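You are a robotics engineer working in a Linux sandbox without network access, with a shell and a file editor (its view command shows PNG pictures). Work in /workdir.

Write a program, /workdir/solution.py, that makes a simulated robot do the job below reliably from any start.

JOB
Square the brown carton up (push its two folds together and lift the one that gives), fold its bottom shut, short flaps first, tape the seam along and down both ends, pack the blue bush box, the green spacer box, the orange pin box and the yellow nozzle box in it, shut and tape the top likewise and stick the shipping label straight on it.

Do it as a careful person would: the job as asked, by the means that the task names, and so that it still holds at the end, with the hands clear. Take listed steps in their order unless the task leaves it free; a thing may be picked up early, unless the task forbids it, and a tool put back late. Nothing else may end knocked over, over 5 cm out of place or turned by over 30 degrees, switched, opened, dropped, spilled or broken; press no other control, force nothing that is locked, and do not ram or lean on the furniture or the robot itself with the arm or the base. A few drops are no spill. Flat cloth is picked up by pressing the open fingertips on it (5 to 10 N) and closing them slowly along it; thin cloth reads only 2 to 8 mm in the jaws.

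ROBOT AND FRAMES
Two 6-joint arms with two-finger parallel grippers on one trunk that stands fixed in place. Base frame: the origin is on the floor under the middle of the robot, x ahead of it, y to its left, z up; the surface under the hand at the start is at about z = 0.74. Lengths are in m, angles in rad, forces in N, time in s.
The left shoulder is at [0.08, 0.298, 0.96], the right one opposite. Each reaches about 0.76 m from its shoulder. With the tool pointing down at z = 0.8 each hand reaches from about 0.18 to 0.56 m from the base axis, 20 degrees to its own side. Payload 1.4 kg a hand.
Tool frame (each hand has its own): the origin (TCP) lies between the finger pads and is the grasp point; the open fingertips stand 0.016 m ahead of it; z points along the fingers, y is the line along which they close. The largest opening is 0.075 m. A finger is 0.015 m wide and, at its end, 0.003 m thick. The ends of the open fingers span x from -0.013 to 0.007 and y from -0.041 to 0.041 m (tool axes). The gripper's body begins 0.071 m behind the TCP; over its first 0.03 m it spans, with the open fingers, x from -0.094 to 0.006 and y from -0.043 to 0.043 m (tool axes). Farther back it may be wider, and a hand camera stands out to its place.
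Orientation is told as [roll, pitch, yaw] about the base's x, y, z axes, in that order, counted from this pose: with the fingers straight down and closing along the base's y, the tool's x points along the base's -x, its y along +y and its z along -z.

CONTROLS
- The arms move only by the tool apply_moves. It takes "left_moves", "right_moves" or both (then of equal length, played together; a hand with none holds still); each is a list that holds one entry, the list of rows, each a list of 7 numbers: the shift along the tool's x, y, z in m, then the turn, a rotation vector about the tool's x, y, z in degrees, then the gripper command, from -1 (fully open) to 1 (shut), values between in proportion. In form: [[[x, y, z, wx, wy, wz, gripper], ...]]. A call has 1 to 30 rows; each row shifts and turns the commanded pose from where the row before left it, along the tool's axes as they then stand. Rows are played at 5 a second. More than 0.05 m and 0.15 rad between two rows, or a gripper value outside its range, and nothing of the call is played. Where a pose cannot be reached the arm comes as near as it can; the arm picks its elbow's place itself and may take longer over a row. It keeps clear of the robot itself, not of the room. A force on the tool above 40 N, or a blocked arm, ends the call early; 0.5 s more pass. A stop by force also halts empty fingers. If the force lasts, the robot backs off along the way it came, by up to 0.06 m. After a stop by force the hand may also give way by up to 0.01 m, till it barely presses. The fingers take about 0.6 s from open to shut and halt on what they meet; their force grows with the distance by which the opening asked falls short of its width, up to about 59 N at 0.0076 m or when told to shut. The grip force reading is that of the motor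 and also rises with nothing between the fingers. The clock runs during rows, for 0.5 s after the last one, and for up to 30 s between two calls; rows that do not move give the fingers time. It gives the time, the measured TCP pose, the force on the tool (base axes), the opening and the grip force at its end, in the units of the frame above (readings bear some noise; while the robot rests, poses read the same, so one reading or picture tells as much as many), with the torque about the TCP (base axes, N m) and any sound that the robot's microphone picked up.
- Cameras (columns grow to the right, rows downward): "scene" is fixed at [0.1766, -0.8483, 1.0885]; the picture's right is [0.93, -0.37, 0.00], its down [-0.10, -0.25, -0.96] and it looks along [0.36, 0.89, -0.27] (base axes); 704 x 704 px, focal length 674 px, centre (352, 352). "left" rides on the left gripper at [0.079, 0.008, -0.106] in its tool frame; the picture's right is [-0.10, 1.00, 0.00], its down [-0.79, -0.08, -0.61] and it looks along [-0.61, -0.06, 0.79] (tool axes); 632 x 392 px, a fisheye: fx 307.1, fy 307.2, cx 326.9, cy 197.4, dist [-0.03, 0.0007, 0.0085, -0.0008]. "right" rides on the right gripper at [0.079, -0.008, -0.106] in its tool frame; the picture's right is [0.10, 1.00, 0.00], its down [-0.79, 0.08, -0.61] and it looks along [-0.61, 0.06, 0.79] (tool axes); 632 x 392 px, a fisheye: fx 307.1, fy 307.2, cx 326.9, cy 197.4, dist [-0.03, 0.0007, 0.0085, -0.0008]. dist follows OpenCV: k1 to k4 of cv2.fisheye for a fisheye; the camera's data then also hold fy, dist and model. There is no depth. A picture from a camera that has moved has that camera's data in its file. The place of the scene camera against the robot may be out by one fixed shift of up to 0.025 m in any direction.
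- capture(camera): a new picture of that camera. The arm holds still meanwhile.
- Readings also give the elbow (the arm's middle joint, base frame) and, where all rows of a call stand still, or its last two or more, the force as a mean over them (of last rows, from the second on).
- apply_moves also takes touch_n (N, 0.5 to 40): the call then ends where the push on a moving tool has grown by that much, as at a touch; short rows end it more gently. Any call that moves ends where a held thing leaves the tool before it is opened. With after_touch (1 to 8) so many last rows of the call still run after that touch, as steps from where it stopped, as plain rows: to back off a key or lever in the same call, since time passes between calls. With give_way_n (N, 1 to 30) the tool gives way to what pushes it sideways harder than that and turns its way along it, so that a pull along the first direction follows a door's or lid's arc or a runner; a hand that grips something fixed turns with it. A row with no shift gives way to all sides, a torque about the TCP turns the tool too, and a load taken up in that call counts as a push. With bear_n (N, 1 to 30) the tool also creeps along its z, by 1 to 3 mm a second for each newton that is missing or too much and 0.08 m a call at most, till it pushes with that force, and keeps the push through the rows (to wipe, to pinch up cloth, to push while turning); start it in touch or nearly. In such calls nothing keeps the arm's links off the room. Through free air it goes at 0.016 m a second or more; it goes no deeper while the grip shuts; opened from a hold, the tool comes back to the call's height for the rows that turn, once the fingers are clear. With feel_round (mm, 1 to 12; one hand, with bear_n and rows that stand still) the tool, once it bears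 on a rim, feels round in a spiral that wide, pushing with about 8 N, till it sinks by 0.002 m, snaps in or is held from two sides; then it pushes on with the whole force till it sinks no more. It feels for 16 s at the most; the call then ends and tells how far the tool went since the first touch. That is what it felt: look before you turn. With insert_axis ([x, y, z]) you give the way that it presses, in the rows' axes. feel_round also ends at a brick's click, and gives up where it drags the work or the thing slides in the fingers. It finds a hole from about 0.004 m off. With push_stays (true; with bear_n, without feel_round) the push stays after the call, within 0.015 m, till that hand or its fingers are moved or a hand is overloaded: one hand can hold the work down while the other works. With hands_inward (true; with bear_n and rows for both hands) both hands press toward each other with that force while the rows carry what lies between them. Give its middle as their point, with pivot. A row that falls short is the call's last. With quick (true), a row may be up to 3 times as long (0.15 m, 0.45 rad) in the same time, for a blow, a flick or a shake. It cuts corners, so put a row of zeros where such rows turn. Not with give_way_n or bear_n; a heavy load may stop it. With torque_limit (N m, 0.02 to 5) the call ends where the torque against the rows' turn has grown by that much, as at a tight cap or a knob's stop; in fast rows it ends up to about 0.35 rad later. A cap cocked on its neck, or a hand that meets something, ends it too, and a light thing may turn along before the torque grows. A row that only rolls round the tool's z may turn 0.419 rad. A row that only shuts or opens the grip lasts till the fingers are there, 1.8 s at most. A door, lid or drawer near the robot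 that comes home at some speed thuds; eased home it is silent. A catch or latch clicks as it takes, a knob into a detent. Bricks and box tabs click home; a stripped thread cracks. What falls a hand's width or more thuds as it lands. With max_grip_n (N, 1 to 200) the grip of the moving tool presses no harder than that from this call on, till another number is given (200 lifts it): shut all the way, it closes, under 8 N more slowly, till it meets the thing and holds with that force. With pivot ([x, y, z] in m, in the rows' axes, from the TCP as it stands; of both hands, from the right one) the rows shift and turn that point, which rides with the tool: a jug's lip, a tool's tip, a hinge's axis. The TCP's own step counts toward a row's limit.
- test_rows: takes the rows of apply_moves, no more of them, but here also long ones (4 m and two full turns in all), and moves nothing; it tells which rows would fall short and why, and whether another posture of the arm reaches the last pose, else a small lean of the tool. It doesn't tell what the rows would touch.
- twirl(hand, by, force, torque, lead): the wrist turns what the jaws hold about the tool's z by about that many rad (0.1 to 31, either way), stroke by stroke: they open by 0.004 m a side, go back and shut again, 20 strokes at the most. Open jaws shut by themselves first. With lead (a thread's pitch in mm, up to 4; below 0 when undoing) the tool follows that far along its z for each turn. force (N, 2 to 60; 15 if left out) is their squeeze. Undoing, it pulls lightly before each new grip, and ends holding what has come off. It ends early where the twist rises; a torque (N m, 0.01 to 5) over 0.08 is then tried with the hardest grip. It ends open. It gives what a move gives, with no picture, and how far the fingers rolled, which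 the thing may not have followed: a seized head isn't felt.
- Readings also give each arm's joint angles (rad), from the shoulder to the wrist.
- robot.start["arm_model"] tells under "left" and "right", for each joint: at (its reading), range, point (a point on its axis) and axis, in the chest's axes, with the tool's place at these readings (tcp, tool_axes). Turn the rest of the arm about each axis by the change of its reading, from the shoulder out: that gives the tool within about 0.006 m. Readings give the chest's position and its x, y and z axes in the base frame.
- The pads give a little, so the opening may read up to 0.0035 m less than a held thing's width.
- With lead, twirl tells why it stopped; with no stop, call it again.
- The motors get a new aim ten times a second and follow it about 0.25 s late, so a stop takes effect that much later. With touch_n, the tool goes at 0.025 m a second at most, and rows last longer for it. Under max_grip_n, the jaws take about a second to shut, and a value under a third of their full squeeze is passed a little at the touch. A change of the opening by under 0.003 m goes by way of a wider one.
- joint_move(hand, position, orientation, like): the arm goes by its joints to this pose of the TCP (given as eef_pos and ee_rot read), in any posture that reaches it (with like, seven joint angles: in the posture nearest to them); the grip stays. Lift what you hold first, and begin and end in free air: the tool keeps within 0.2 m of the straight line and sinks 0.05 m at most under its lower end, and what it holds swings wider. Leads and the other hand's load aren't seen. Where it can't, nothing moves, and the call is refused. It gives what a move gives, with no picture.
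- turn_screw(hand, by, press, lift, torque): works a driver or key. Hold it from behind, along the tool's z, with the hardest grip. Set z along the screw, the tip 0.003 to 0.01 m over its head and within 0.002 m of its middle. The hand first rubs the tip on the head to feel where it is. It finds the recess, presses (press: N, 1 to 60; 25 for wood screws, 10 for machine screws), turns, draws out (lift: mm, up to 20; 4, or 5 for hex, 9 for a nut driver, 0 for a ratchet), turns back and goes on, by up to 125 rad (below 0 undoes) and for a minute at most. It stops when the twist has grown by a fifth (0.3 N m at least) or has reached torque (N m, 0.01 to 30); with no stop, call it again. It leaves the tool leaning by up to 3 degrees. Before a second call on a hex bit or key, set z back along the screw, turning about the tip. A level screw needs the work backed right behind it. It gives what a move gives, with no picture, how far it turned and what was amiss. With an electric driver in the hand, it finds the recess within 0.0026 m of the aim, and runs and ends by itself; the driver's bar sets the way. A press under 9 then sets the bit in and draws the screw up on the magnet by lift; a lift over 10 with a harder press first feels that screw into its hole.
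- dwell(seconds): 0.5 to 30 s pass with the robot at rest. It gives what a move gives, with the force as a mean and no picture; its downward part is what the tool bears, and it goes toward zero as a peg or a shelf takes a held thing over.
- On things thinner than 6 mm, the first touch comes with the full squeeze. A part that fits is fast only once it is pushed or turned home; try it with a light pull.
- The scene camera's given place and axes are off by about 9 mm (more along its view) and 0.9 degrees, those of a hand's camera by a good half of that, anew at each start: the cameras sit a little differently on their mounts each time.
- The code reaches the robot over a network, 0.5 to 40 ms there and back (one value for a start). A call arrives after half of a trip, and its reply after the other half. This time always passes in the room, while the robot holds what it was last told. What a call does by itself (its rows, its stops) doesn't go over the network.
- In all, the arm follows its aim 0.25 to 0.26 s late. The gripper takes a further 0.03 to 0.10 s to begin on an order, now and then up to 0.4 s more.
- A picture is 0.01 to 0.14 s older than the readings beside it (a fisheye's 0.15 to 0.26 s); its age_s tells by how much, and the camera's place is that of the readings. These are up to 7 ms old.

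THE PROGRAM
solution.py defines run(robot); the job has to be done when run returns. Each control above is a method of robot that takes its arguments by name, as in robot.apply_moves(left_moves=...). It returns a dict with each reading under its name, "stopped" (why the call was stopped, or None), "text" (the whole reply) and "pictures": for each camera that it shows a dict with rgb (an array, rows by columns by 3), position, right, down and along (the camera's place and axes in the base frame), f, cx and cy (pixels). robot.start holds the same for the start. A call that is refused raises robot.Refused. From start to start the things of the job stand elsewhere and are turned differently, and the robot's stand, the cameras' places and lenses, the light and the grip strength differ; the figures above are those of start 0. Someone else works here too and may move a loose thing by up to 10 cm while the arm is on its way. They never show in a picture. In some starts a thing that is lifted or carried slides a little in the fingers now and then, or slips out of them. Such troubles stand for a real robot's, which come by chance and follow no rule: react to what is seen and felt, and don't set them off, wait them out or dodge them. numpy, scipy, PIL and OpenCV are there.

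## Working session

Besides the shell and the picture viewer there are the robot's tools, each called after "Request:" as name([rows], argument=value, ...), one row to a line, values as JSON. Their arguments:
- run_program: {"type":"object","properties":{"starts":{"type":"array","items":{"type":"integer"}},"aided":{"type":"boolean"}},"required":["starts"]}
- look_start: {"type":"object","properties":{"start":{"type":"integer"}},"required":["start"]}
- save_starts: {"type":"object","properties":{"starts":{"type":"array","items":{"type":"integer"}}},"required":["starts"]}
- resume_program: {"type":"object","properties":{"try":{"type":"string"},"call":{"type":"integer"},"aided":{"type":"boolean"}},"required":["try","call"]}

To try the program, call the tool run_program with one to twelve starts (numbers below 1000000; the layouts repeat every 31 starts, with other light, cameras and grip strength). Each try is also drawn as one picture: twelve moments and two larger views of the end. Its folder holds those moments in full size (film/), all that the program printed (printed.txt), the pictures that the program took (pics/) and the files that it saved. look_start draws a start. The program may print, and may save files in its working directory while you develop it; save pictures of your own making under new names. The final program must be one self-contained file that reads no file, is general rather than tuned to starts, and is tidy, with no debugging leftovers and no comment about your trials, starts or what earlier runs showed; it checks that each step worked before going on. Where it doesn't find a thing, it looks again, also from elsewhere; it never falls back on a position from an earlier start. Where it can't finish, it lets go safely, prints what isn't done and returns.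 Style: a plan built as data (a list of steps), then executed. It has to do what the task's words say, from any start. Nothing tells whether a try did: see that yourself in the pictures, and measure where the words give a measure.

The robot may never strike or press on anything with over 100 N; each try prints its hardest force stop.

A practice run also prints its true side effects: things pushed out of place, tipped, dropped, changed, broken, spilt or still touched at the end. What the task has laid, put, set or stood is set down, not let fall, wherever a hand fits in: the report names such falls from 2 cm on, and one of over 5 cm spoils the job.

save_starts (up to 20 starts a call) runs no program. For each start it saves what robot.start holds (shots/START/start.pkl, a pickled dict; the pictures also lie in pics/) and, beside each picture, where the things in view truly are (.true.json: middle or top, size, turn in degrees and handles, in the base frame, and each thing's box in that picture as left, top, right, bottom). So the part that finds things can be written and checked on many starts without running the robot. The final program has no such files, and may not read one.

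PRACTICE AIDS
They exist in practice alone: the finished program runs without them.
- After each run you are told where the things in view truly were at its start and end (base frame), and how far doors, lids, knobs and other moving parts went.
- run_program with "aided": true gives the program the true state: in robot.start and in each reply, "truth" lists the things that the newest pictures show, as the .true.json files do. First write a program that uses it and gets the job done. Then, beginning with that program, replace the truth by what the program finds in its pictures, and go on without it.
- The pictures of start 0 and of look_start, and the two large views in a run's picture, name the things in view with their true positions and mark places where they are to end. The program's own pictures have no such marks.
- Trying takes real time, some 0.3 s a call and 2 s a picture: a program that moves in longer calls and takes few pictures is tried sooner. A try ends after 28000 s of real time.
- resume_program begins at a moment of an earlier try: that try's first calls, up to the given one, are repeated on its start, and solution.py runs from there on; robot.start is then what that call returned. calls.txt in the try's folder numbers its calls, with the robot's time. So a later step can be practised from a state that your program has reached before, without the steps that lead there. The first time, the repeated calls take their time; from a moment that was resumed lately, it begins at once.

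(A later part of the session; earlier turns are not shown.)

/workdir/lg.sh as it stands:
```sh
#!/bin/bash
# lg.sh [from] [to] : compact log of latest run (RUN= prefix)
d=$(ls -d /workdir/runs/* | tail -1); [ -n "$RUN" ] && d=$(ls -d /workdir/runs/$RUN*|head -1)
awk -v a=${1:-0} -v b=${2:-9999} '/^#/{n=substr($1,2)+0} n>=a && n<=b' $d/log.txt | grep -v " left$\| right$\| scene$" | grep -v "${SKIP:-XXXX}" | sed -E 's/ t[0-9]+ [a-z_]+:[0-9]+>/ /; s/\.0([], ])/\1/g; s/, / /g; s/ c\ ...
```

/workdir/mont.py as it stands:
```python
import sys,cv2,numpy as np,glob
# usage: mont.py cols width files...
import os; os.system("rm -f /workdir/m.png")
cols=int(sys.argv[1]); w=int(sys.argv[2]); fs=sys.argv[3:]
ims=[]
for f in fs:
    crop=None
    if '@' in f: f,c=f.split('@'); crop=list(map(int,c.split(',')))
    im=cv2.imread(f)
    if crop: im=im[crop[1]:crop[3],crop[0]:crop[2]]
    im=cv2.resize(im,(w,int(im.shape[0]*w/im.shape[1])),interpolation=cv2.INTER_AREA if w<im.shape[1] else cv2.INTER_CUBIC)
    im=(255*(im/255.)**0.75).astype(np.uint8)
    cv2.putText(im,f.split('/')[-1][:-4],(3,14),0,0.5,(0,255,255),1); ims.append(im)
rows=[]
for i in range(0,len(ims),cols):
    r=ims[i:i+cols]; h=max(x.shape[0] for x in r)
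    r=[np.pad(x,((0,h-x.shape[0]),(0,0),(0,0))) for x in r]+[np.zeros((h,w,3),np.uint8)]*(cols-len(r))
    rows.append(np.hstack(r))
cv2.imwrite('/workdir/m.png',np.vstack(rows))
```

Request:
run_program(starts=[35,52,53,55,37,46], aided=true)

```text
start 35: the program ran to its end; ended at 915 s after 566 calls; force stops 0; side effects: none; picture: runs/080_start35/film.png
truly, at the start (base frame, m): brown carton middle [0.457, -0.218, 0.742], turned -89.0 degrees; blue bush box middle [0.305, -0.02, 0.759], turned 168.0 degrees; brown carton inside top [0.413, -0.219, 0.828], turned -89.0 degrees; green spacer box middle [0.352, 0.167, 0.757], turned -174.0 degrees; orange pin box middle [0.481, 0.016, 0.755], turned 68.0 degrees; yellow nozzle box middle [0.494, 0.125, 0.758], turned 55.0 degrees; shipping label middle [0.612, 0.031, 0.815], turned -120.0 degrees; brown carton left bottom flap middle [0.367, -0.185, 0.749], turned to 0.0 degrees (shut 90.0, open 0.0); brown carton front bottom flap middle [0.363, -0.22, 0.742], turned to 0.0 degrees (shut 90.0, open 0.0); brown carton left wall middle [0.457, -0.183, 0.749], turned to 2.0 degrees (shut 90.0, open 0.0); brown carton back bottom flap middle [0.367, -0.39, 0.752], turned to 0.0 degrees (shut 90.0, open 0.0); brown carton left top flap middle [0.547, -0.182, 0.749], turned to 0.0 degrees (shut 90.0, open 0.0); brown carton front top flap middle [0.551, -0.217, 0.742], turned to 0.0 degrees (shut 90.0, open 0.0); brown carton back wall middle [0.46, -0.388, 0.752], turned to 178.0 degrees (shut 90.0, open 0.0); brown carton right bottom flap middle [0.371, -0.425, 0.745], turned to -0.0 degrees (shut 90.0, open 0.0); notes bin middle [0.52, 0.265, 0.802], turned -90.0 degrees
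truly, at the end (base frame, m): brown carton middle [0.368, -0.202, 0.792], turned 153.0 degrees; shipping label middle [0.393, -0.162, 0.845], turned -128.0 degrees; brown carton front top flap middle [0.388, -0.163, 0.843], turned to 90.2 degrees (shut 90.0, open 0.0); brown carton left top flap middle [0.475, -0.16, 0.839], turned to 89.9 degrees (shut 90.0, open 0.0); brown carton left wall middle [0.514, -0.178, 0.792], turned to 88.4 degrees (shut 90.0, open 0.0); brown carton back top flap middle [0.423, -0.084, 0.843], turned to 90.0 degrees (shut 90.0, open 0.0); brown carton back wall middle [0.443, -0.045, 0.792], turned to 91.6 degrees (shut 90.0, open 0.0); brown carton right wall middle [0.297, -0.068, 0.792], turned to 88.4 degrees (shut 90.0, open 0.0); brown carton back bottom flap middle [0.423, -0.084, 0.742], turned to 90.0 degrees (shut 90.0, open 0.0); notes bin middle [0.52, 0.265, 0.802], turned -90.0 degrees; red tape gun middle [0.491, -0.578, 0.769], turned 4.0 degrees; carton leaflet middle [0.804, -0.351, 0.873], turned -90.0 degrees; label feeder middle [0.635, 0.018, 0.777], turned -120.0 degrees
truly, parts that move: brown carton left bottom flap turns from 90 (shut) to 0 (open) degrees: 0 at the start, -0.4 to 151.5 on the way, 89.7 at the end; brown carton front bottom flap turns from 90 (shut) to 0 (open) degrees: 0 at the start, -4.2 to 90.3 on the way, 90 at the end; brown carton left wall turns from 90 (shut) to 0 (open) degrees: 2 at the start, 2 to 128.5 on the way, 88.4 at the end; brown carton back bottom flap turns from 90 (shut) to 0 (open) degrees: 0 at the start, -2.4 to 90.3 on the way, 90 at the end; brown carton left top flap turns from 90 (shut) to 0 (open) degrees: 0 at the start, 0 to 98.4 on the way, 89.9 at the end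; brown carton front top flap turns from 90 (shut) to 0 (open) degrees: 0 at the start, -1.2 to 90.3 on the way, 90.2 at the end; brown carton back wall turns from 90 (shut) to 0 (open) degrees: 178 at the start, 51.5 to 178 on the way, 91.6 at the end; brown carton right bottom flap turns from 90 (shut) to 0 (open) degrees: -0 at the start, -0 to 98.1 on the way, 89.7 at the end
0#21 1#42 2#67 3#88 4#99 5#192 6#274 7#312 8#323 9#340 10#358 11#375 12#392 13#456 14#529 15#539 FAILED 16 #566 the label does not lie straight on the carton

start 52: the program ran to its end; ended at 923 s after 581 calls; force stops 0; side effects: none; picture: runs/080_start52/film.png
truly, at the start (base frame, m): brown carton middle [0.4, -0.145, 0.742], turned -90.0 degrees; blue bush box middle [0.305, 0.043, 0.759], turned -76.0 degrees; brown carton inside top [0.355, -0.145, 0.828], turned -90.0 degrees; green spacer box middle [0.255, 0.235, 0.757], turned -19.0 degrees; orange pin box middle [0.463, 0.059, 0.755], turned 89.0 degrees; yellow nozzle box middle [0.406, 0.18, 0.758], turned -146.0 degrees; shipping label middle [0.57, 0.105, 0.815], turned -90.0 degrees; brown carton front bottom flap middle [0.306, -0.145, 0.742], turned to 0.0 degrees (shut 90.0, open 0.0); brown carton left bottom flap middle [0.31, -0.11, 0.749], turned to 0.0 degrees (shut 90.0, open 0.0); brown carton left wall middle [0.4, -0.11, 0.749], turned to 2.0 degrees (shut 90.0, open 0.0); brown carton back bottom flap middle [0.306, -0.315, 0.752], turned to 0.0 degrees (shut 90.0, open 0.0); brown carton back wall middle [0.4, -0.315, 0.752], turned to 178.0 degrees (shut 90.0, open 0.0); brown carton left top flap middle [0.49, -0.11, 0.749], turned to 0.0 degrees (shut 90.0, open 0.0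); brown carton front top flap middle [0.494, -0.145, 0.742], turned to 0.0 degrees (shut 90.0, open 0.0); brown carton right bottom flap middle [0.31, -0.35, 0.745], turned to -0.0 degrees (shut 90.0, open 0.0); brown carton right wall middle [0.4, -0.35, 0.745], turned to 2.0 degrees (shut 90.0, open 0.0)
truly, at the end (base frame, m): brown carton middle [0.373, -0.198, 0.792], turned 151.0 degrees; shipping label middle [0.407, -0.148, 0.845], turned -119.0 degrees; brown carton front top flap middle [0.394, -0.16, 0.843], turned to 90.1 degrees (shut 90.0, open 0.0); notes bin middle [0.471, 0.318, 0.802], turned -91.0 degrees; brown carton right top flap middle [0.345, -0.081, 0.836], turned to 94.1 degrees (shut 90.0, open 0.0); brown carton left top flap middle [0.481, -0.16, 0.839], turned to 89.9 degrees (shut 90.0, open 0.0); brown carton back top flap middle [0.432, -0.082, 0.843], turned to 90.0 degrees (shut 90.0, open 0.0); brown carton front bottom flap middle [0.394, -0.16, 0.742], turned to 90.0 degrees (shut 90.0, open 0.0); brown carton right wall middle [0.307, -0.061, 0.792], turned to 88.3 degrees (shut 90.0, open 0.0); brown carton left wall middle [0.52, -0.18, 0.792], turned to 88.3 degrees (shut 90.0, open 0.0); red tape gun middle [0.427, -0.559, 0.769], turned 10.0 degrees; brown carton back wall middle [0.453, -0.044, 0.792], turned to 91.7 degrees (shut 90.0, open 0.0)
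truly, parts that move: brown carton front bottom flap turns from 90 (shut) to 0 (open) degrees: 0 at the start, -1.6 to 90.3 on the way, 90 at the end; brown carton left bottom flap turns from 90 (shut) to 0 (open) degrees: 0 at the start, 0 to 153.4 on the way, 89.7 at the end; brown carton left wall turns from 90 (shut) to 0 (open) degrees: 2 at the start, 2 to 127 on the way, 88.3 at the end; brown carton back bottom flap turns from 90 (shut) to 0 (open) degrees: 0 at the start, -0.9 to 90.3 on the way, 90 at the end; brown carton back wall turns from 90 (shut) to 0 (open) degrees: 178 at the start, 53 to 178 on the way, 91.7 at the end; brown carton left top flap turns from 90 (shut) to 0 (open) degrees: 0 at the start, -1.5 to 97.9 on the way, 89.9 at the end; brown carton front top flap turns from 90 (shut) to 0 (open) degrees: 0 at the start, -2.1 to 90.3 on the way, 90.1 at the end; brown carton right bottom flap turns from 90 (shut) to 0 (open) degrees: -0 at the start, -0 to 98.9 on the way, 89.7 at the end
0#21 1#33 2#67 3#86 4#107 5#200 6#282 7#321 8#332 9#350 10#367 11#384 12#401 13#465 14#538 15#548 16#576 17#581 DONE 581 [407 -148 845] [4 -27 5] [76 114 0] y-1.1 t0 [0.845, 0.845] tip [-337 330 160] w75.0

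start 53: the program ran to its end; ended at 710 s after 448 calls; force stops 0; side effects: none; picture: runs/080_start53/film.png
truly, at the start (base frame, m): blue bush box middle [0.431, 0.242, 0.759], turned 151.0 degrees; brown carton inside top [0.432, -0.206, 0.828], turned -79.0 degrees; green spacer box middle [0.573, 0.008, 0.757], turned 175.0 degrees; orange pin box middle [0.557, 0.134, 0.755], turned 170.0 degrees; yellow nozzle box middle [0.737, -0.049, 0.758], turned 84.0 degrees; shipping label middle [0.726, 0.076, 0.815], turned -96.0 degrees; brown carton left bottom flap middle [0.381, -0.18, 0.749], turned to 0.0 degrees (shut 90.0, open 0.0); brown carton front bottom flap middle [0.384, -0.215, 0.742], turned to 0.0 degrees (shut 90.0, open 0.0); brown carton left wall middle [0.469, -0.163, 0.749], turned to 2.0 degrees (shut 90.0, open 0.0); brown carton back bottom flap middle [0.415, -0.382, 0.752], turned to 0.0 degrees (shut 90.0, open 0.0); brown carton right bottom flap middle [0.426, -0.416, 0.745], turned to -0.0 degrees (shut 90.0, open 0.0); brown carton back wall middle [0.508, -0.365, 0.752], turned to 178.0 degrees (shut 90.0, open 0.0); brown carton left top flap middle [0.558, -0.146, 0.749], turned to 0.0 degrees (shut 90.0, open 0.0); brown carton front top flap middle [0.568, -0.18, 0.742], turned to 0.0 degrees (shut 90.0, open 0.0); brown carton right wall middle [0.514, -0.399, 0.745], turned to 2.0 degrees (shut 90.0, open 0.0); brown carton back top flap middle [0.6, -0.347, 0.752], turned to 0.0 degrees (shut 90.0, open 0.0)
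truly, at the end (base frame, m): brown carton middle [0.419, -0.145, 0.876], turned -27.0 degrees; blue bush box middle [0.431, 0.242, 0.759], turned 151.0 degrees; brown carton inside top [0.459, -0.068, 0.921], turned -27.0 degrees; green spacer box middle [0.399, 0.325, 0.757], turned -66.0 degrees; orange pin box middle [0.438, 0.158, 0.755], turned 115.0 degrees; yellow nozzle box middle [0.535, 0.127, 0.758], turned 89.0 degrees; shipping label middle [0.726, 0.076, 0.815], turned -96.0 degrees; brown carton left bottom flap middle [0.388, -0.031, 0.923], turned to 89.9 degrees (shut 90.0, open 0.0); brown carton left wall middle [0.35, -0.012, 0.876], turned to 90.6 degrees (shut 90.0, open 0.0); brown carton back bottom flap middle [0.477, -0.028, 0.927], turned to 90.2 degrees (shut 90.0, open 0.0); brown carton right wall middle [0.567, -0.122, 0.876], turned to 90.6 degrees (shut 90.0, open 0.0); brown carton back wall middle [0.497, 0.011, 0.876], turned to 89.4 degrees (shut 90.0, open 0.0); brown carton right bottom flap middle [0.528, -0.103, 0.923], turned to 89.9 degrees (shut 90.0, open 0.0); brown carton front bottom flap middle [0.439, -0.106, 0.927], turned to 90.2 degrees (shut 90.0, open 0.0); brown carton left top flap middle [0.35, -0.012, 0.787], turned to 0.0 degrees (shut 90.0, open 0.0); brown carton right top flap middle [0.567, -0.123, 0.787], turned to -0.0 degrees (shut 90.0, open 0.0)
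truly, parts that move: brown carton left bottom flap turns from 90 (shut) to 0 (open) degrees: 0 at the start, 0 to 150 on the way, 89.9 at the end; brown carton front bottom flap turns from 90 (shut) to 0 (open) degrees: 0 at the start, -1.7 to 90.3 on the way, 90.2 at the end; brown carton left wall turns from 90 (shut) to 0 (open) degrees: 2 at the start, 2 to 127.4 on the way, 90.6 at the end; brown carton back bottom flap turns from 90 (shut) to 0 (open) degrees: 0 at the start, -0.7 to 90.3 on the way, 90.2 at the end; brown carton right bottom flap turns from 90 (shut) to 0 (open) degrees: -0 at the start, -0 to 97.9 on the way, 89.9 at the end; brown carton back wall turns from 90 (shut) to 0 (open) degrees: 178 at the start, 52.6 to 178 on the way, 89.4 at the end; brown carton left top flap turns from 90 (shut) to 0 (open) degrees: 0 at the start, 0 to 0 on the way, 0 at the end; brown carton front top flap turns from 90 (shut) to 0 (open) degrees: 0 at the start, -1.9 to 9.3 on the way, 0.4 at the end
0#27 1#68 2#93 3#111 4#122 5#215   NOTE #248 t395 lay_strip:142>roll_tape:126 heard: snap, rip
  NOTE #324 t514 lay_strip:142>roll_tape:126 heard: snap, rip
  NOTE #400 t633 lay_strip:142>roll_tape:126 heard: snap, rip
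FAILED 6 #448 the tape does not cover the seam

start 55: the program ran to its end; ended at 237 s after 153 calls; force stops 0; side effects: none; picture: runs/080_start55/film.png
truly, at the start (base frame, m): brown carton middle [0.501, -0.229, 0.742], turned -68.0 degrees; blue bush box middle [0.439, 0.017, 0.759], turned 77.0 degrees; brown carton inside top [0.46, -0.245, 0.828], turned -68.0 degrees; green spacer box middle [0.442, 0.179, 0.757], turned 103.0 degrees; orange pin box middle [0.72, -0.058, 0.755], turned -64.0 degrees; yellow nozzle box middle [0.561, -0.009, 0.758], turned -81.0 degrees; shipping label middle [0.744, 0.086, 0.815], turned -119.0 degrees; brown carton left bottom flap middle [0.405, -0.229, 0.749], turned to 0.0 degrees (shut 90.0, open 0.0); brown carton front bottom flap middle [0.414, -0.263, 0.742], turned to 0.0 degrees (shut 90.0, open 0.0); brown carton left wall middle [0.488, -0.196, 0.749], turned to 2.0 degrees (shut 90.0, open 0.0); brown carton back bottom flap middle [0.477, -0.421, 0.752], turned to 0.0 degrees (shut 90.0, open 0.0); brown carton left top flap middle [0.572, -0.163, 0.749], turned to 0.0 degrees (shut 90.0, open 0.0); brown carton front top flap middle [0.588, -0.194, 0.742], turned to 0.0 degrees (shut 90.0, open 0.0); brown carton back wall middle [0.564, -0.386, 0.752], turned to 178.0 degrees (shut 90.0, open 0.0); brown carton right bottom flap middle [0.494, -0.452, 0.745], turned to -0.0 degrees (shut 90.0, open 0.0); brown carton right wall middle [0.577, -0.419, 0.745], turned to 2.0 degrees (shut 90.0, open 0.0)
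truly, at the end (base frame, m): brown carton middle [0.478, -0.186, 0.742], turned -90.0 degrees; blue bush box middle [0.416, 0.333, 0.759], turned 90.0 degrees; brown carton inside top [0.433, -0.186, 0.828], turned -90.0 degrees; green spacer box middle [0.442, 0.179, 0.757], turned 103.0 degrees; orange pin box middle [0.483, 0.116, 0.755], turned -90.0 degrees; yellow nozzle box middle [0.414, 0.261, 0.758], turned -89.0 degrees; shipping label middle [0.744, 0.086, 0.815], turned -119.0 degrees; brown carton right wall middle [0.477, -0.391, 0.745], turned to 2.0 degrees (shut 90.0, open 0.0); brown carton back wall middle [0.477, -0.356, 0.752], turned to 178.0 degrees (shut 90.0, open 0.0); brown carton right top flap middle [0.567, -0.392, 0.745], turned to 0.0 degrees (shut 90.0, open 0.0); brown carton right bottom flap middle [0.387, -0.391, 0.745], turned to 0.1 degrees (shut 90.0, open 0.0); brown carton left wall middle [0.478, -0.151, 0.749], turned to 2.0 degrees (shut 90.0, open 0.0); brown carton back top flap middle [0.571, -0.357, 0.752], turned to 0.0 degrees (shut 90.0, open 0.0); brown carton back bottom flap middle [0.383, -0.355, 0.752], turned to 0.0 degrees (shut 90.0, open 0.0); brown carton left bottom flap middle [0.388, -0.15, 0.749], turned to 0.0 degrees (shut 90.0, open 0.0); brown carton left top flap middle [0.568, -0.152, 0.749], turned to 0.0 degrees (shut 90.0, open 0.0)
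truly, parts that move: brown carton left bottom flap turns from 90 (shut) to 0 (open) degrees: 0 at the start, 0 to 0.1 on the way, 0 at the end; brown carton front bottom flap turns from 90 (shut) to 0 (open) degrees: 0 at the start, 0 to 0.2 on the way, 0.2 at the end; brown carton left wall turns from 90 (shut) to 0 (open) degrees: 2 at the start, 2 to 2 on the way, 2 at the end; brown carton back bottom flap turns from 90 (shut) to 0 (open) degrees: 0 at the start, 0 to 0 on the way, 0 at the end; brown carton left top flap turns from 90 (shut) to 0 (open) degrees: 0 at the start, 0 to 0 on the way, 0 at the end; brown carton front top flap turns from 90 (shut) to 0 (open) degrees: 0 at the start, 0 to 0 on the way, 0 at the end; brown carton back wall turns from 90 (shut) to 0 (open) degrees: 178 at the start, 178 to 178 on the way, 178 at the end; brown carton right bottom flap turns from 90 (shut) to 0 (open) degrees: -0 at the start, -0 to 0.1 on the way, 0.1 at the end
0#27 1#68 FAILED 2 #153 the carton does not open

start 37: the program ran to its end; ended at 471 s after 287 calls; force stops 2, the hardest at 40 N; side effects: none; picture: runs/080_start37/film.png
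truly, at the start (base frame, m): brown carton middle [0.362, -0.198, 0.742], turned -80.0 degrees; blue bush box middle [0.356, -0.008, 0.759], turned 14.0 degrees; brown carton inside top [0.319, -0.206, 0.828], turned -80.0 degrees; green spacer box middle [0.387, 0.125, 0.757], turned 90.0 degrees; orange pin box middle [0.429, -0.006, 0.755], turned 5.0 degrees; yellow nozzle box middle [0.496, 0.128, 0.758], turned -3.0 degrees; shipping label middle [0.613, -0.021, 0.815], turned -63.0 degrees; brown carton front bottom flap middle [0.27, -0.214, 0.742], turned to 0.0 degrees (shut 90.0, open 0.0); brown carton left bottom flap middle [0.268, -0.179, 0.749], turned to 0.0 degrees (shut 90.0, open 0.0); brown carton left wall middle [0.356, -0.163, 0.749], turned to 2.0 degrees (shut 90.0, open 0.0); brown carton back bottom flap middle [0.3, -0.382, 0.752], turned to 0.0 degrees (shut 90.0, open 0.0); brown carton back wall middle [0.392, -0.365, 0.752], turned to 178.0 degrees (shut 90.0, open 0.0); brown carton left top flap middle [0.445, -0.147, 0.749], turned to 0.0 degrees (shut 90.0, open 0.0); brown carton front top flap middle [0.455, -0.181, 0.742], turned to 0.0 degrees (shut 90.0, open 0.0); brown carton right bottom flap middle [0.31, -0.415, 0.745], turned to -0.0 degrees (shut 90.0, open 0.0); brown carton right wall middle [0.399, -0.4, 0.745], turned to 2.0 degrees (shut 90.0, open 0.0)
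truly, at the end (base frame, m): brown carton middle [0.19, 0.006, 0.87], turned -89.0 degrees; blue bush box middle [0.311, 0.341, 0.759], turned 61.0 degrees; brown carton inside top [0.275, 0.008, 0.918], turned -89.0 degrees; green spacer box middle [0.403, 0.175, 0.757], turned 59.0 degrees; yellow nozzle box middle [0.488, 0.128, 0.758], turned -94.0 degrees; shipping label middle [0.623, -0.015, 0.815], turned -69.0 degrees; brown carton right bottom flap middle [0.277, -0.083, 0.948], turned to 49.9 degrees (shut 90.0, open 0.0); brown carton front bottom flap middle [0.164, 0.006, 0.957], turned to -31.3 degrees (shut 90.0, open 0.0); brown carton back bottom flap middle [0.368, 0.005, 0.97], turned to -10.1 degrees (shut 90.0, open 0.0); brown carton right wall middle [0.28, -0.116, 0.873], turned to 88.1 degrees (shut 90.0, open 0.0); brown carton left bottom flap middle [0.271, 0.093, 0.946], turned to 53.3 degrees (shut 90.0, open 0.0); brown carton back wall middle [0.364, 0.005, 0.877], turned to 91.9 degrees (shut 90.0, open 0.0); brown carton left wall middle [0.274, 0.128, 0.873], turned to 88.1 degrees (shut 90.0, open 0.0); brown carton right top flap middle [0.283, -0.115, 0.784], turned to 1.0 degrees (shut 90.0, open 0.0); brown carton front top flap middle [0.195, 0.006, 0.776], turned to 2.1 degrees (shut 90.0, open 0.0); brown carton back top flap middle [0.366, 0.005, 0.783], turned to 1.5 degrees (shut 90.0, open 0.0)
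truly, parts that move: brown carton front bottom flap turns from 90 (shut) to 0 (open) degrees: 0 at the start, -61.9 to 1.3 on the way, -31.3 at the end; brown carton left bottom flap turns from 90 (shut) to 0 (open) degrees: 0 at the start, -0.1 to 127.8 on the way, 53.3 at the end; brown carton left wall turns from 90 (shut) to 0 (open) degrees: 2 at the start, 2 to 128.7 on the way, 88.1 at the end; brown carton back bottom flap turns from 90 (shut) to 0 (open) degrees: 0 at the start, -30.7 to 15 on the way, -10.1 at the end; brown carton back wall turns from 90 (shut) to 0 (open) degrees: 178 at the start, 51.3 to 178 on the way, 91.9 at the end; brown carton left top flap turns from 90 (shut) to 0 (open) degrees: 0 at the start, -1.6 to 1.8 on the way, 0.4 at the end; brown carton front top flap turns from 90 (shut) to 0 (open) degrees: 0 at the start, -1.2 to 14.8 on the way, 2.1 at the end; brown carton right bottom flap turns from 90 (shut) to 0 (open) degrees: -0 at the start, -0 to 103.6 on the way, 49.9 at the end
0#21 1#53 2#78 3#98 4#119   NOTE #166 t269 fold_flaps:139>crease_near_flap:106 left hand out of reach, approached as far as the arm can: row 2 (row 2: the arm would meet the other arm; short by 0.006 m and 0.0
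  NOTE #167 t270 fold_flaps:139>crease_near_flap:107 left hand out of reach, approached as far as the arm can: row 1 (row 1: the arm would meet the other arm; short by 0.017 m and 0.1
  NOTE #182 t288 fold_flaps:140>fold_long_flaps:126 stopped in row 3 (right hand): the force on the tool passed its limit at 40 N (the readings are from after the stop); the commande
  NOTE #187 t299 fold_flaps:140>fold_long_flaps:132 stopped in row 3 (right hand): the force on the tool passed its limit at 40 N (the readings are from after the stop); the commande
5#196 FAILED 6 #287 the carton does not stand as it should

start 46: the program ran to its end; ended at 157 s after 87 calls; force stops 1, the hardest at 41 N; side effects: none; picture: runs/080_start46/film.png
truly, at the start (base frame, m): blue bush box middle [0.354, -0.008, 0.759], turned -120.0 degrees; brown carton inside top [0.388, -0.197, 0.828], turned -103.0 degrees; green spacer box middle [0.332, 0.185, 0.757], turned 149.0 degrees; orange pin box middle [0.475, -0.022, 0.755], turned -163.0 degrees; yellow nozzle box middle [0.459, 0.117, 0.758], turned -89.0 degrees; shipping label middle [0.633, 0.049, 0.815], turned -123.0 degrees; brown carton left bottom flap middle [0.351, -0.153, 0.749], turned to 0.0 degrees (shut 90.0, open 0.0); brown carton front bottom flap middle [0.34, -0.186, 0.742], turned to 0.0 degrees (shut 90.0, open 0.0); brown carton left wall middle [0.439, -0.173, 0.749], turned to 2.0 degrees (shut 90.0, open 0.0); brown carton back bottom flap middle [0.302, -0.352, 0.752], turned to 0.0 degrees (shut 90.0, open 0.0); brown carton left top flap middle [0.527, -0.193, 0.749], turned to 0.0 degrees (shut 90.0, open 0.0); brown carton front top flap middle [0.523, -0.228, 0.742],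 turned to 0.0 degrees (shut 90.0, open 0.0); brown carton back wall middle [0.393, -0.373, 0.752], turned to 178.0 degrees (shut 90.0, open 0.0); brown carton right bottom flap middle [0.298, -0.387, 0.745], turned to -0.0 degrees (shut 90.0, open 0.0); brown carton right wall middle [0.385, -0.407, 0.745], turned to 2.0 degrees (shut 90.0, open 0.0); brown carton back top flap middle [0.485, -0.394, 0.752], turned to 0.0 degrees (shut 90.0, open 0.0)
truly, at the end (base frame, m): brown carton middle [0.414, -0.081, 0.742], turned -92.0 degrees; blue bush box middle [0.323, 0.331, 0.759], turned -152.0 degrees; brown carton inside top [0.369, -0.08, 0.828], turned -92.0 degrees; green spacer box middle [0.332, 0.185, 0.757], turned 149.0 degrees; orange pin box middle [0.321, 0.105, 0.755], turned -93.0 degrees; yellow nozzle box middle [0.459, 0.117, 0.758], turned -89.0 degrees; shipping label middle [0.633, 0.049, 0.815], turned -123.0 degrees; brown carton left bottom flap middle [0.325, -0.04, 0.765], turned to 0.0 degrees (shut 90.0, open 0.0); brown carton front bottom flap middle [0.32, -0.078, 0.742], turned to 0.7 degrees (shut 90.0, open 0.0); brown carton back bottom flap middle [0.313, -0.243, 0.785], turned to 0.0 degrees (shut 90.0, open 0.0); brown carton left wall middle [0.415, -0.044, 0.765], turned to 13.3 degrees (shut 90.0, open 0.0); brown carton right bottom flap middle [0.316, -0.281, 0.761], turned to 0.1 degrees (shut 90.0, open 0.0); brown carton back wall middle [0.407, -0.247, 0.785], turned to 166.7 degrees (shut 90.0, open 0.0); brown carton right wall middle [0.405, -0.285, 0.761], turned to 13.3 degrees (shut 90.0, open 0.0); brown carton left top flap middle [0.505, -0.047, 0.765], turned to 0.0 degrees (shut 90.0, open 0.0); brown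 carton front top flap middle [0.507, -0.085, 0.742], turned to 0.2 degrees (shut 90.0, open 0.0)
truly, parts that move: brown carton left bottom flap turns from 90 (shut) to 0 (open) degrees: 0 at the start, 0 to 0 on the way, 0 at the end; brown carton front bottom flap turns from 90 (shut) to 0 (open) degrees: 0 at the start, 0 to 0.7 on the way, 0.7 at the end; brown carton left wall turns from 90 (shut) to 0 (open) degrees: 2 at the start, 2 to 64.9 on the way, 13.3 at the end; brown carton back bottom flap turns from 90 (shut) to 0 (open) degrees: 0 at the start, 0 to 0 on the way, 0 at the end; brown carton left top flap turns from 90 (shut) to 0 (open) degrees: 0 at the start, 0 to 0 on the way, 0 at the end; brown carton front top flap turns from 90 (shut) to 0 (open) degrees: 0 at the start, 0 to 0.2 on the way, 0.2 at the end; brown carton back wall turns from 90 (shut) to 0 (open) degrees: 178 at the start, 115.1 to 178 on the way, 166.7 at the end; brown carton right bottom flap turns from 90 (shut) to 0 (open) degrees: -0 at the start, -0 to 0.1 on the way, 0.1 at the end
0#21   NOTE #39 t76 shift_a_box:92>set_box:74 stopped in row 3 (left hand): the held thing left the tool; the commanded pose is now the measured one
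1#45   NOTE #61 t111 square_up:187>raise_walls:156 stopped in row 7 (left hand): the force on the tool passed its limit at 41 N (the readings are from after the stop); the commanded
FAILED 2 #87 the flat carton is not to be seen
```

```bash
cd /workdir; RUN=080_start35 ./lg.sh 540 566 | sed 's/ [a-z]tf=9[0-9]//g'; echo; RUN=080_start46 ./lg.sh 33 66;  echo; RUN=080_start55 ./lg.sh 68 112 | grep -v ":78 "
```

```text
#540 :78 |l [454 107 909] F[-4 1 0] w74.7 in[408 -125 748] y153 rw=88
   fit dark [628 35] [-29] a0.58 n96
   fit dark [628 35] [-30] a0.60 n96
#542 :78 |r [417 -377 984] F[2 -1 -1] w74.7 in[408 -125 748] y153 rw=88
#543 :78 |l [548 68 928] F[-2 3 -1] w30 in[408 -125 748] y153 rw=88
   fit white [616 34] [-30 1] a0.71 n58
#545 :116 |l [527 74 829] F[2 -1 -1] w30 in[408 -125 748] y153 rw=88
#546 :117 |l [564 53 826] F[-2 -1 1] w0.3 in[408 -125 748] y153 rw=88
#547 :119 |l [537 69 931] F[2 -1 0] w0.3 in[408 -125 748] y153 rw=88
   fit white [629 15] [-29 1] a0.32 n51
#549 :78 |l [359 -155 952] F[-1 5 -1] w0.3 in[408 -125 748] y153 rw=88
#550 :131 |l [359 -155 930] F[0 8 0] w0.3 |r [418 -298 984] F[3 -2 0] w74.7 in[408 -125 748] y153 rw=88
   fit card [409 -122] [-28 -3 86 88 90 88 90 90 88 90] a0.82 n356
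   fit white [-4 -7] [11.957 41.851] a0.64 n48
#553 :136 |l [346 -135 858] F[0 -1 5] w0.3 rw=88
#554 :137 |r [424 -182 887] F[-5 -1 -2] rw=88
#555 :138 |r [424 -183 861] F[0 0 14] rw=88
#556 :138 |r [424 -183 861] F[-3 0 10] rw=88
#557 :144 |r [415 -170 860] F[4 2 8] rw=88
#558 :145 |l [309 -71 905] F[1 -3 -1] w12.3 rw=88
#559 :78 |l [272 322 1009] F[1 0 -1] w75 rw=88
#560 :148 |r [411 -161 861] F[-2 -1 1] w49.5 rw=88
#561 :149 |r [385 -163 865] F[1 0 1] w49.5 rw=88
#562 :149 |r [365 -154 860] F[3 1 9] w49.2 rw=88
#563 :149 |r [379 -131 871] F[-1 0 -2] w49.5 rw=88
#564 :150 |r [417 -297 985] F[-4 2 -2] w75 rw=88
   fit card [405 -133] [-27 -3 86 86 90 90 90 90 90 90] a0.96 n368
   fit white [393 -169] [-37 1] a0.94 n72

#33 :78 |l [467 -1 838] F[1 -1 1] w65.9 c[431 -207 742] t0 in[388 -197 828] y-103 
   fit orange [486 -18] [108] a0.95 n90
#35 :54 |l [476 -25 770] F[-2 2 0] w65.9 c[431 -207 742] t0 in[388 -197 828] y-103 
#36 :55 |l [475 -24 770] F[-1 1 0] w39.8 c[431 -207 742] t0 in[388 -197 828] y-103 
#37 :57 |l [472 -15 806] F[3 -2 -3] w39.8 c[431 -207 742] t0 in[388 -197 828] y-103 
#38 :78 |l [321 95 819] F[2 -1 0] w40 c[431 -207 742] t0 in[388 -197 828] y-103 rw=2
#39 :74 |l [331 95 800] F[-1 1 -2] w15.7 c[431 -207 742] t0 in[388 -197 828] y-103 rw=2stopped in row 3 (left hand): the held thing left the tool; the commanded pose is n
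#40 :77 |l [331 94 799] F[-1 1 0] w53.7 c[431 -207 742] t0 in[388 -197 828] y-103 rw=2
#41 :78 |l [345 81 914] F[2 0 0] w53.7 c[431 -207 742] t0 in[388 -197 828] y-103 rw=2
#43 :78 |l [326 217 916] F[2 -1 0] w53.7 c[431 -207 742] t0 in[388 -197 828] y-103 rw=2
   fit orange [323 110] [-1] a0.89 n143
   fit orange [323 111] [-1] a0.85 n84
   fit orange [324 112] [-2] a0.67 n83
   fit orange [327 148] [-1] a0.30 n84
#45 t89 :3 c[431 -207 742] t0 in[388 -197 828] y-103 rw=2
== 2 square the carton up
#46 :78 |l [413 -164 823] F[-4 6 1] c[431 -207 742] t0 in[388 -197 828] y-103 rw=2
#47 :78 |r [365 -395 822] F[-3 1 1] c[431 -207 742] t0 in[388 -197 828] y-103 rw=2
   fit card [425 -282] [-12] a0.81 n408
#51 :116 |l [373 -87 840] F[1 -2 -2] |r [374 -329 840] F[0 -1 0] c[408 -142 742] t0 in[363 -140 828] y-93 rw=2
   fit card [415 -218] [-1] a0.84 n435
#55 :78 |l [410 -17 808] F[-4 2 1] w14 c[408 -142 742] t0 in[363 -140 828] y-93 rw=2
#56 :78 |r [396 -425 813] F[-3 1 1] w14 c[408 -142 742] t0 in[363 -140 828] y-93 rw=2
   fit card [416 -218] [-1] a0.86 n276
#60 :135 |l [410 -23 772] F[2 10 11] w2.1 |r [399 -356 890] F[1 -9 2] w32.4 c[410 -136 742] t0 in[365 -134 828] y-93 rw=46
#61 :156 |l [405 -18 774] F[2 1 1] w2.1 |r [406 -316 917] F[1 -6 7] w32 c[409 -140 742] t0 in[364 -139 828] y-91 rw=65stopped in row 7 (left hand): the force on the tool 
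#62 :78 |l [270 325 1008] F[2 0 1] w2.1 c[414 -81 742] t0 in[369 -80 828] y-92 rw=13
#63 :166 |r [400 -229 899] F[-3 1 -1] w31.9 c[414 -81 742] t0 in[369 -80 828] y-92 rw=13
#64 :166 |r [397 -381 974] F[-3 2 -1] w31.9 c[414 -81 742] t0 in[369 -80 828] y-92 rw=13
#65 :78 |l [415 44 986] F[-4 2 -1] w2.1 c[414 -81 742] t0 in[369 -80 828] y-92 rw=13
#66 :78 |r [320 -223 1065] F[-1 -1 -2] w31.9 c[414 -81 742] t0 in[369 -80 828] y-92 

#68 t132 :3 c[501 -229 742] t0 in[460 -245 828] y-68 
== 2 square the carton up
   fit card [524 -311] [21] a0.85 n363
#74 :116 |l [440 -94 848] F[0 0 -1] |r [456 -342 852] F[1 0 -1] c[479 -172 742] t0 in[434 -175 828] y-86 rw=2
   fit card [476 -258] [3] a0.86 n380
   fit card [476 -259] [3] a0.81 n416
#83 :116 |l [445 -104 850] F[-2 0 -1] |r [455 -340 851] F[0 -1 -1] c[479 -151 742] t0 in[434 -151 828] y-90 rw=2
   fit card [471 -237] [-0] a0.86 n438
   fit card [468 -239] [-0] a0.89 n271
#92 :135 |l [473 -41 777] F[-2 2 0] w1.9 |r [471 -356 908] F[5 -3 0] w31.8 c[480 -185 742] t0 in[435 -185 828] y-89 rw=2
#93 :141 |l [472 -32 822] F[1 0 -1] w14.1 |r [481 -452 830] F[-1 1 0] w14.1 c[480 -185 742] t0 in[435 -185 828] y-89 rw=2
   fit card [470 -271] [-0] a0.78 n333
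   fit card [472 -271] [-0] a0.83 n427
#102 :116 |l [442 -103 847] F[-1 0 -1] |r [455 -342 850] F[0 0 -1] c[478 -149 742] t0 in[433 -148 828] y-91 rw=2
   fit card [468 -235] [-2] a0.86 n446
   fit card [464 -237] [-2] a0.87 n275
#111 :135 |l [475 -38 777] F[-3 2 1] w1.9 |r [462 -354 906] F[3 -2 0] w31.8 c[478 -183 742] t0 in[434 -182 828] y-91 rw=2
#112 :141 |l [474 -29 821] F[-6 3 0] w14.1 |r [473 -448 830] F[-1 2 0] w14.1 c[478 -183 742] t0 in[434 -182 828] y-91 rw=2
```

```bash
cd /workdir && RUN=080_start37 ./lg.sh 146 184; echo; RUN=080_start53 ./lg.sh 222 262 | sed 's/ [a-z]bf=9[0-9]//g'; grep contrast runs/080_start{53,35,52}/log.txt | cut -d: -f2
```

```text
   fit card [412 -122] [-27 1 28 1 30 -3 -0 -2 -1 -0] a0.89 n339
#149 :78 |l [288 -71 1032] F[1 -5 3] in[410 -119 921] y-26 lbf=14 rbf=30 rw=89
#150 :78 |r [518 -185 1052] F[-5 0 -1] in[410 -119 921] y-26 lbf=14 rbf=30 rw=89
   fit card [409 -125] [-28 -1 14 1 35 -2 0 1 0 0] a0.91 n442
#154 :93 |l [288 -72 982] F[2 -4 2] |r [516 -190 998] F[6 1 2] in[410 -119 921] y-26 lbf=14 rbf=30 rw=89
#155 :93 |l [307 -77 980] F[-4 5 -2] |r [496 -183 1000] F[5 1 1] in[421 -123 921] y-26 lbf=16 rbf=31 rw=89
#156 :93 |l [317 -82 974] F[-4 4 0] |r [487 -180 994] F[-4 -1 -1] in[421 -124 921] y-26 lbf=29 rbf=40 rw=89
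#157 :93 |l [327 -87 967] F[-3 0 6] |r [476 -176 986] F[5 -2 2] in[421 -124 921] y-26 lbf=42 rbf=52 rw=89
#158 :93 |l [336 -92 955] F[1 -3 5] |r [470 -172 977] F[3 0 2] in[421 -123 921] y-26 lbf=60 rbf=62 rw=89
#159 :93 |l [340 -93 947] F[-2 -1 6] |r [465 -169 965] F[-2 -1 0] in[421 -123 921] y-26 lbf=72 rbf=74 rw=89
#160 :93 |l [343 -94 934] F[-3 1 4] |r [459 -166 953] F[6 -1 4] in[422 -123 921] y-26 lbf=92 rbf=85 rw=89
#161 :93 |l [352 -95 922] F[0 -1 4] |r [455 -166 940] F[4 0 4] in[421 -123 921] y-26 lbf=104 rbf=96 rw=89
   fit card [421 -124] [-26 1 90 -2 90 2 -1 -1 -0 0] a0.73 n391
#165 :106 |l [367 -79 906] F[-2 3 2] in[420 -122 921] y-26 lbf=118 rbf=96 rw=90
#166 :106 |l [360 -76 896] F[2 -1 3] in[416 -121 921] y-26 lbf=128 rbf=96 rw=90left hand out of reach approached as far as the arm can: row 2 (row 2: the arm would meet t
#167 :107 |l [360 -75 896] F[1 0 2] in[416 -121 921] y-26 lbf=128 rbf=96 rw=90left hand out of reach approached as far as the arm can: row 1 (row 1: the arm would meet th
#168 :113 |l [378 -2 1025] F[2 -2 0] w44.5 in[420 -117 921] y-29 lbf=68 rbf=96 rw=92
   fit card [420 -114] [-31 -2 95 -2 90 -3 -0 -3 0 0] a0.75 n321
#172 :119 |l [384 13 978] F[0 0 0] w2.7 lbf=68 rbf=96 rw=92
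#173 :120 |l [378 0 979] F[0 1 2] w2.7 c[372 -192 880] t89 bbf=8 lbf=68 rbf=101 rw=89
#174 :120 |l [375 -13 984] F[-1 2 3] w2.9 c[370 -194 880] t87 bbf=13 lbf=69 rbf=104 rw=88
#175 :120 |l [372 -25 990] F[-2 2 6] w3.7 c[371 -197 878] t84 bbf=13 lbf=69 rbf=104 rw=88
#176 :120 |l [372 -25 989] F[-1 0 6] w3.7 c[371 -199 877] t84 bbf=13 lbf=69 rbf=104 rw=88
#177 :122 |r [333 -209 998] F[1 -1 2] c[374 -196 876] t84 bbf=14 lbf=70 rbf=104 rw=88
#178 :123 |l [367 -32 986] F[-1 3 10] w6.9 c[372 -202 875] t84 bbf=14 ftf=6 lbf=70 rbf=103 rw=88
#179 :123 |l [364 -38 980] F[-1 7 16] w10.8 c[372 -207 873] t84 bbf=14 ftf=11 lbf=71 rbf=103 rw=88
#180 :123 |l [360 -42 977] F[-2 11 22] w14.3 c[372 -210 871] t84 bbf=15 ftf=15 lbf=71 rbf=103 rw=88
#181 :124 |l [366 -34 977] F[-4 15 16] w14.9 |r [352 -205 993] F[-4 -18 2] c[389 -200 873] t86 bbf=15 ftf=13 lbf=71 rbf=103 rw=88
#182 :126 |r [361 -197 964] F[2 -1 2] c[412 -183 879] t81 bbf=15 ftf=3 lbf=71 rbf=103 rw=88stopped in row 3 (right hand): the force on the tool passed its limit at 40 N (
#183 :127 |l [349 25 1090] F[0 0 -1] w74.8 in[406 -71 921] y-22 bbf=2 lbf=68 rbf=62 rw=89
#184 :130 |l [342 24 988] F[0 0 2] w74.8 in[406 -71 921] y-22 bbf=2 lbf=68 rbf=62 rw=89

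#222 :88 |r [503 -564 757] F[-6 5 0] w21.6 ftf=6 rw=91
#223 :89 |r [484 -578 844] F[-3 2 -1] w49.6 ftf=6 rw=91
#224 :78 |r [499 -560 847] F[-5 5 0] w49.6 ftf=6 rw=91
#225 :78 |r [499 -564 846] F[4 -2 0] w49.6 ftf=6 rw=91
   fit red [476 -586] [39] a0.79 n118
#227 :73 |r [505 -560 759] F[3 -4 0] w49.6 ftf=6 rw=91
#228 :74 |r [505 -560 758] F[-1 0 2] w21.6 ftf=6 rw=91
#229 :76 |r [507 -560 770] F[5 -5 -6] w21.6 ftf=6 rw=91
#230 :78 |r [656 -270 1121] F[-2 0 -7] w21.6 ftf=6 rw=91
#231 :78 |r [618 -136 1151] F[-8 0 -7] w21.6 ftf=6 rw=91
   fit red [7 0] [1.069] a0.62 n137
#234 :126 |r [618 -135 1156] F[-6 0 -8] w21.6 ftf=6 rw=91
#235 :126 |r [633 -144 1084] F[-8 0 -7] w21.6 ftf=6 rw=91
#236 :126 |r [617 -137 1081] F[4 0 -3] w21.6 ftf=6 rw=91
#237 :126 |r [607 -133 1080] F[7 -3 -4] w21.6 c[413 -145 881] t89 in[452 -68 927] y-29 rw=91
#238 :126 |r [601 -128 1082] F[12 -3 -2] w21.6 c[412 -143 882] t89 in[449 -66 928] y-29 btf=3 rw=91
#239 :126 |r [598 -126 1086] F[10 -2 -3] w21.6 c[409 -142 883] t88 in[446 -64 930] y-29 btf=3 rw=91
#240 :126 |r [594 -126 1097] F[10 -2 -4] w21.6 c[406 -141 884] t88 in[443 -64 931] y-29 btf=3 rw=91
#241 :126 |r [592 -125 1108] F[4 -2 -6] w21.6 c[405 -141 884] t88 in[441 -64 931] y-29 btf=3 ftf=4heard: rip
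#242 :126 |r [589 -123 1119] F[4 -2 -5] w21.6 c[404 -141 885] t88 in[440 -63 932] y-29 btf=3 ftf=4
#243 :126 |r [617 -138 1129] F[-5 1 -7] w21.6 in[464 -69 921] y-29 btf=3 ftf=4
#244 :126 |r [587 -121 1158] F[6 0 -2] w21.6 in[464 -69 921] y-29 btf=3 ftf=4
   fit red [-3 0] [-0.79] a0.66 n112
#247 :126 |r [554 -106 1151] F[6 0 -2] w21.6 in[464 -69 921] y-29 btf=3 ftf=4
#248 :126 |r [553 -106 1136] F[-3 -1 0] w21.6 btf=3 ftf=4 rw=91heard: snap rip
#249 :126 |r [559 -105 1136] F[-3 -1 4] w21.6 btf=3 ftf=4 rw=91
#250 :126 |r [556 -104 1136] F[3 0 3] w21.6 btf=3 ftf=4 rw=91
#251 :126 |r [541 -100 1136] F[4 1 3] w21.6 btf=3 ftf=4 rw=91heard: rip
#252 :126 |r [523 -90 1136] F[2 0 3] w21.6 btf=3 ftf=4 rw=91
#253 :126 |r [507 -80 1136] F[5 0 3] w21.6 btf=3 ftf=4 rw=91heard: rip
#254 :126 |r [491 -72 1136] F[3 0 2] w21.6 btf=3 ftf=4 rw=91
#255 :126 |r [476 -64 1136] F[2 -1 2] w21.6 btf=3 ftf=4 rw=91heard: rip
#256 :145 |l [538 83 986] F[-4 1 -2] btf=3 rw=91
#257 :126 |r [456 -54 1136] F[3 0 4] w21.6 btf=3 rw=91heard: rip
#258 :126 |r [433 -42 1134] F[4 1 3] w21.6 btf=3 rw=91heard: rip
#259 :126 |r [409 -30 1131] F[2 1 2] w21.6 btf=3 rw=91
#260 :126 |r [382 -16 1128] F[2 0 2] w21.6 btf=3 rw=91heard: rip
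#261 :126 |r [358 -4 1124] F[2 1 4] w21.6 btf=3 rw=91heard: rip
#262 :126 |r [335 8 1120] F[1 1 3] w21.6 btf=3 rw=91heard: rip
0.35 0.34 0.33 0.30 0.28 0.26 0.24 0.22 0.22 0.21 0.22 0.14 0.44 0.46 0.44 0.01 0.29 0.31 contrast
0.35 0.35 0.34 0.31 0.30 0.26 0.25 0.23 0.22 0.22 0.21 0.13 0.49 0.46 0.45 -0.01 0.29 0.29 contrast
0.35 0.34 0.32 0.31 0.29 0.27 0.25 0.24 0.21 0.20 0.21 0.12 0.47 0.44 0.43 -0.01 0.29 0.30 contrast
0.35 0.35 0.34 0.31 0.29 0.26 0.22 0.19 0.18 0.18 0.24 0.36 0.44 0.43 0.43 0.26 0.23 0.25 contrast
0.36 0.33 0.32 0.30 0.36 0.36 0.36 0.36 0.36 0.36 0.36 0.36 0.41 0.40 0.37 0.24 0.21 0.16 contrast
0.32 0.32 0.31 0.29 0.37 0.36 0.37 0.37 0.36 0.36 0.36 0.35 0.43 0.43 0.42 0.23 0.19 0.17 contrast
0.40 0.37 0.37 0.37 0.36 0.37 0.37 0.38 0.39 0.38 0.38 0.38 0.36 0.33 0.23 0.15 0.12 0.10 contrast
```

```bash
cd /workdir/runs && grep -n "is_taped.*right$" 080_start53/log.txt | head -1; python3 ../mont.py 3 430 080_start35/o551_right.png 080_start35/o552_scene.png@230,230,500,400 080_start52/o56[12]_right.png 080_start53/o29[45]_right.png 080_start53/o246_scene.png@200,100,600,350 080_start53/o245_left.png 080_start55/o089_left.png 080_start55/o090_right.png 080_start55/o091_scene.png@200,250,650,530; ls 080_start55/film
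```

```text
345:#295 t471 tape_seam:189>is_taped:174 right
00_0s.png
01_22s.png
02_47s.png
03_72s.png
04_103s.png
05_125s.png
06_147s.png
07_165s.png
08_179s.png
09_199s.png
10_218s.png
11_237s.png[ WARN:0@0.041] global loadsave.cpp:275 findDecoder imread_('080_start52/o56[12]_right.png'): can't open/read file: check file path/integrity
Traceback (most recent call last):
  File "/workdir/runs/../mont.py", line 11, in <module>
    im=cv2.resize(im,(w,int(im.shape[0]*w/im.shape[1])),interpolation=cv2.INTER_AREA if w<im.shape[1] else cv2.INTER_CUBIC)
                            ^^^^^^^^
AttributeError: 'NoneType' object has no attribute 'shape'
```

View /workdir/m.png

```text
The path /workdir/m.png does not exist. Please provide a valid path.
```

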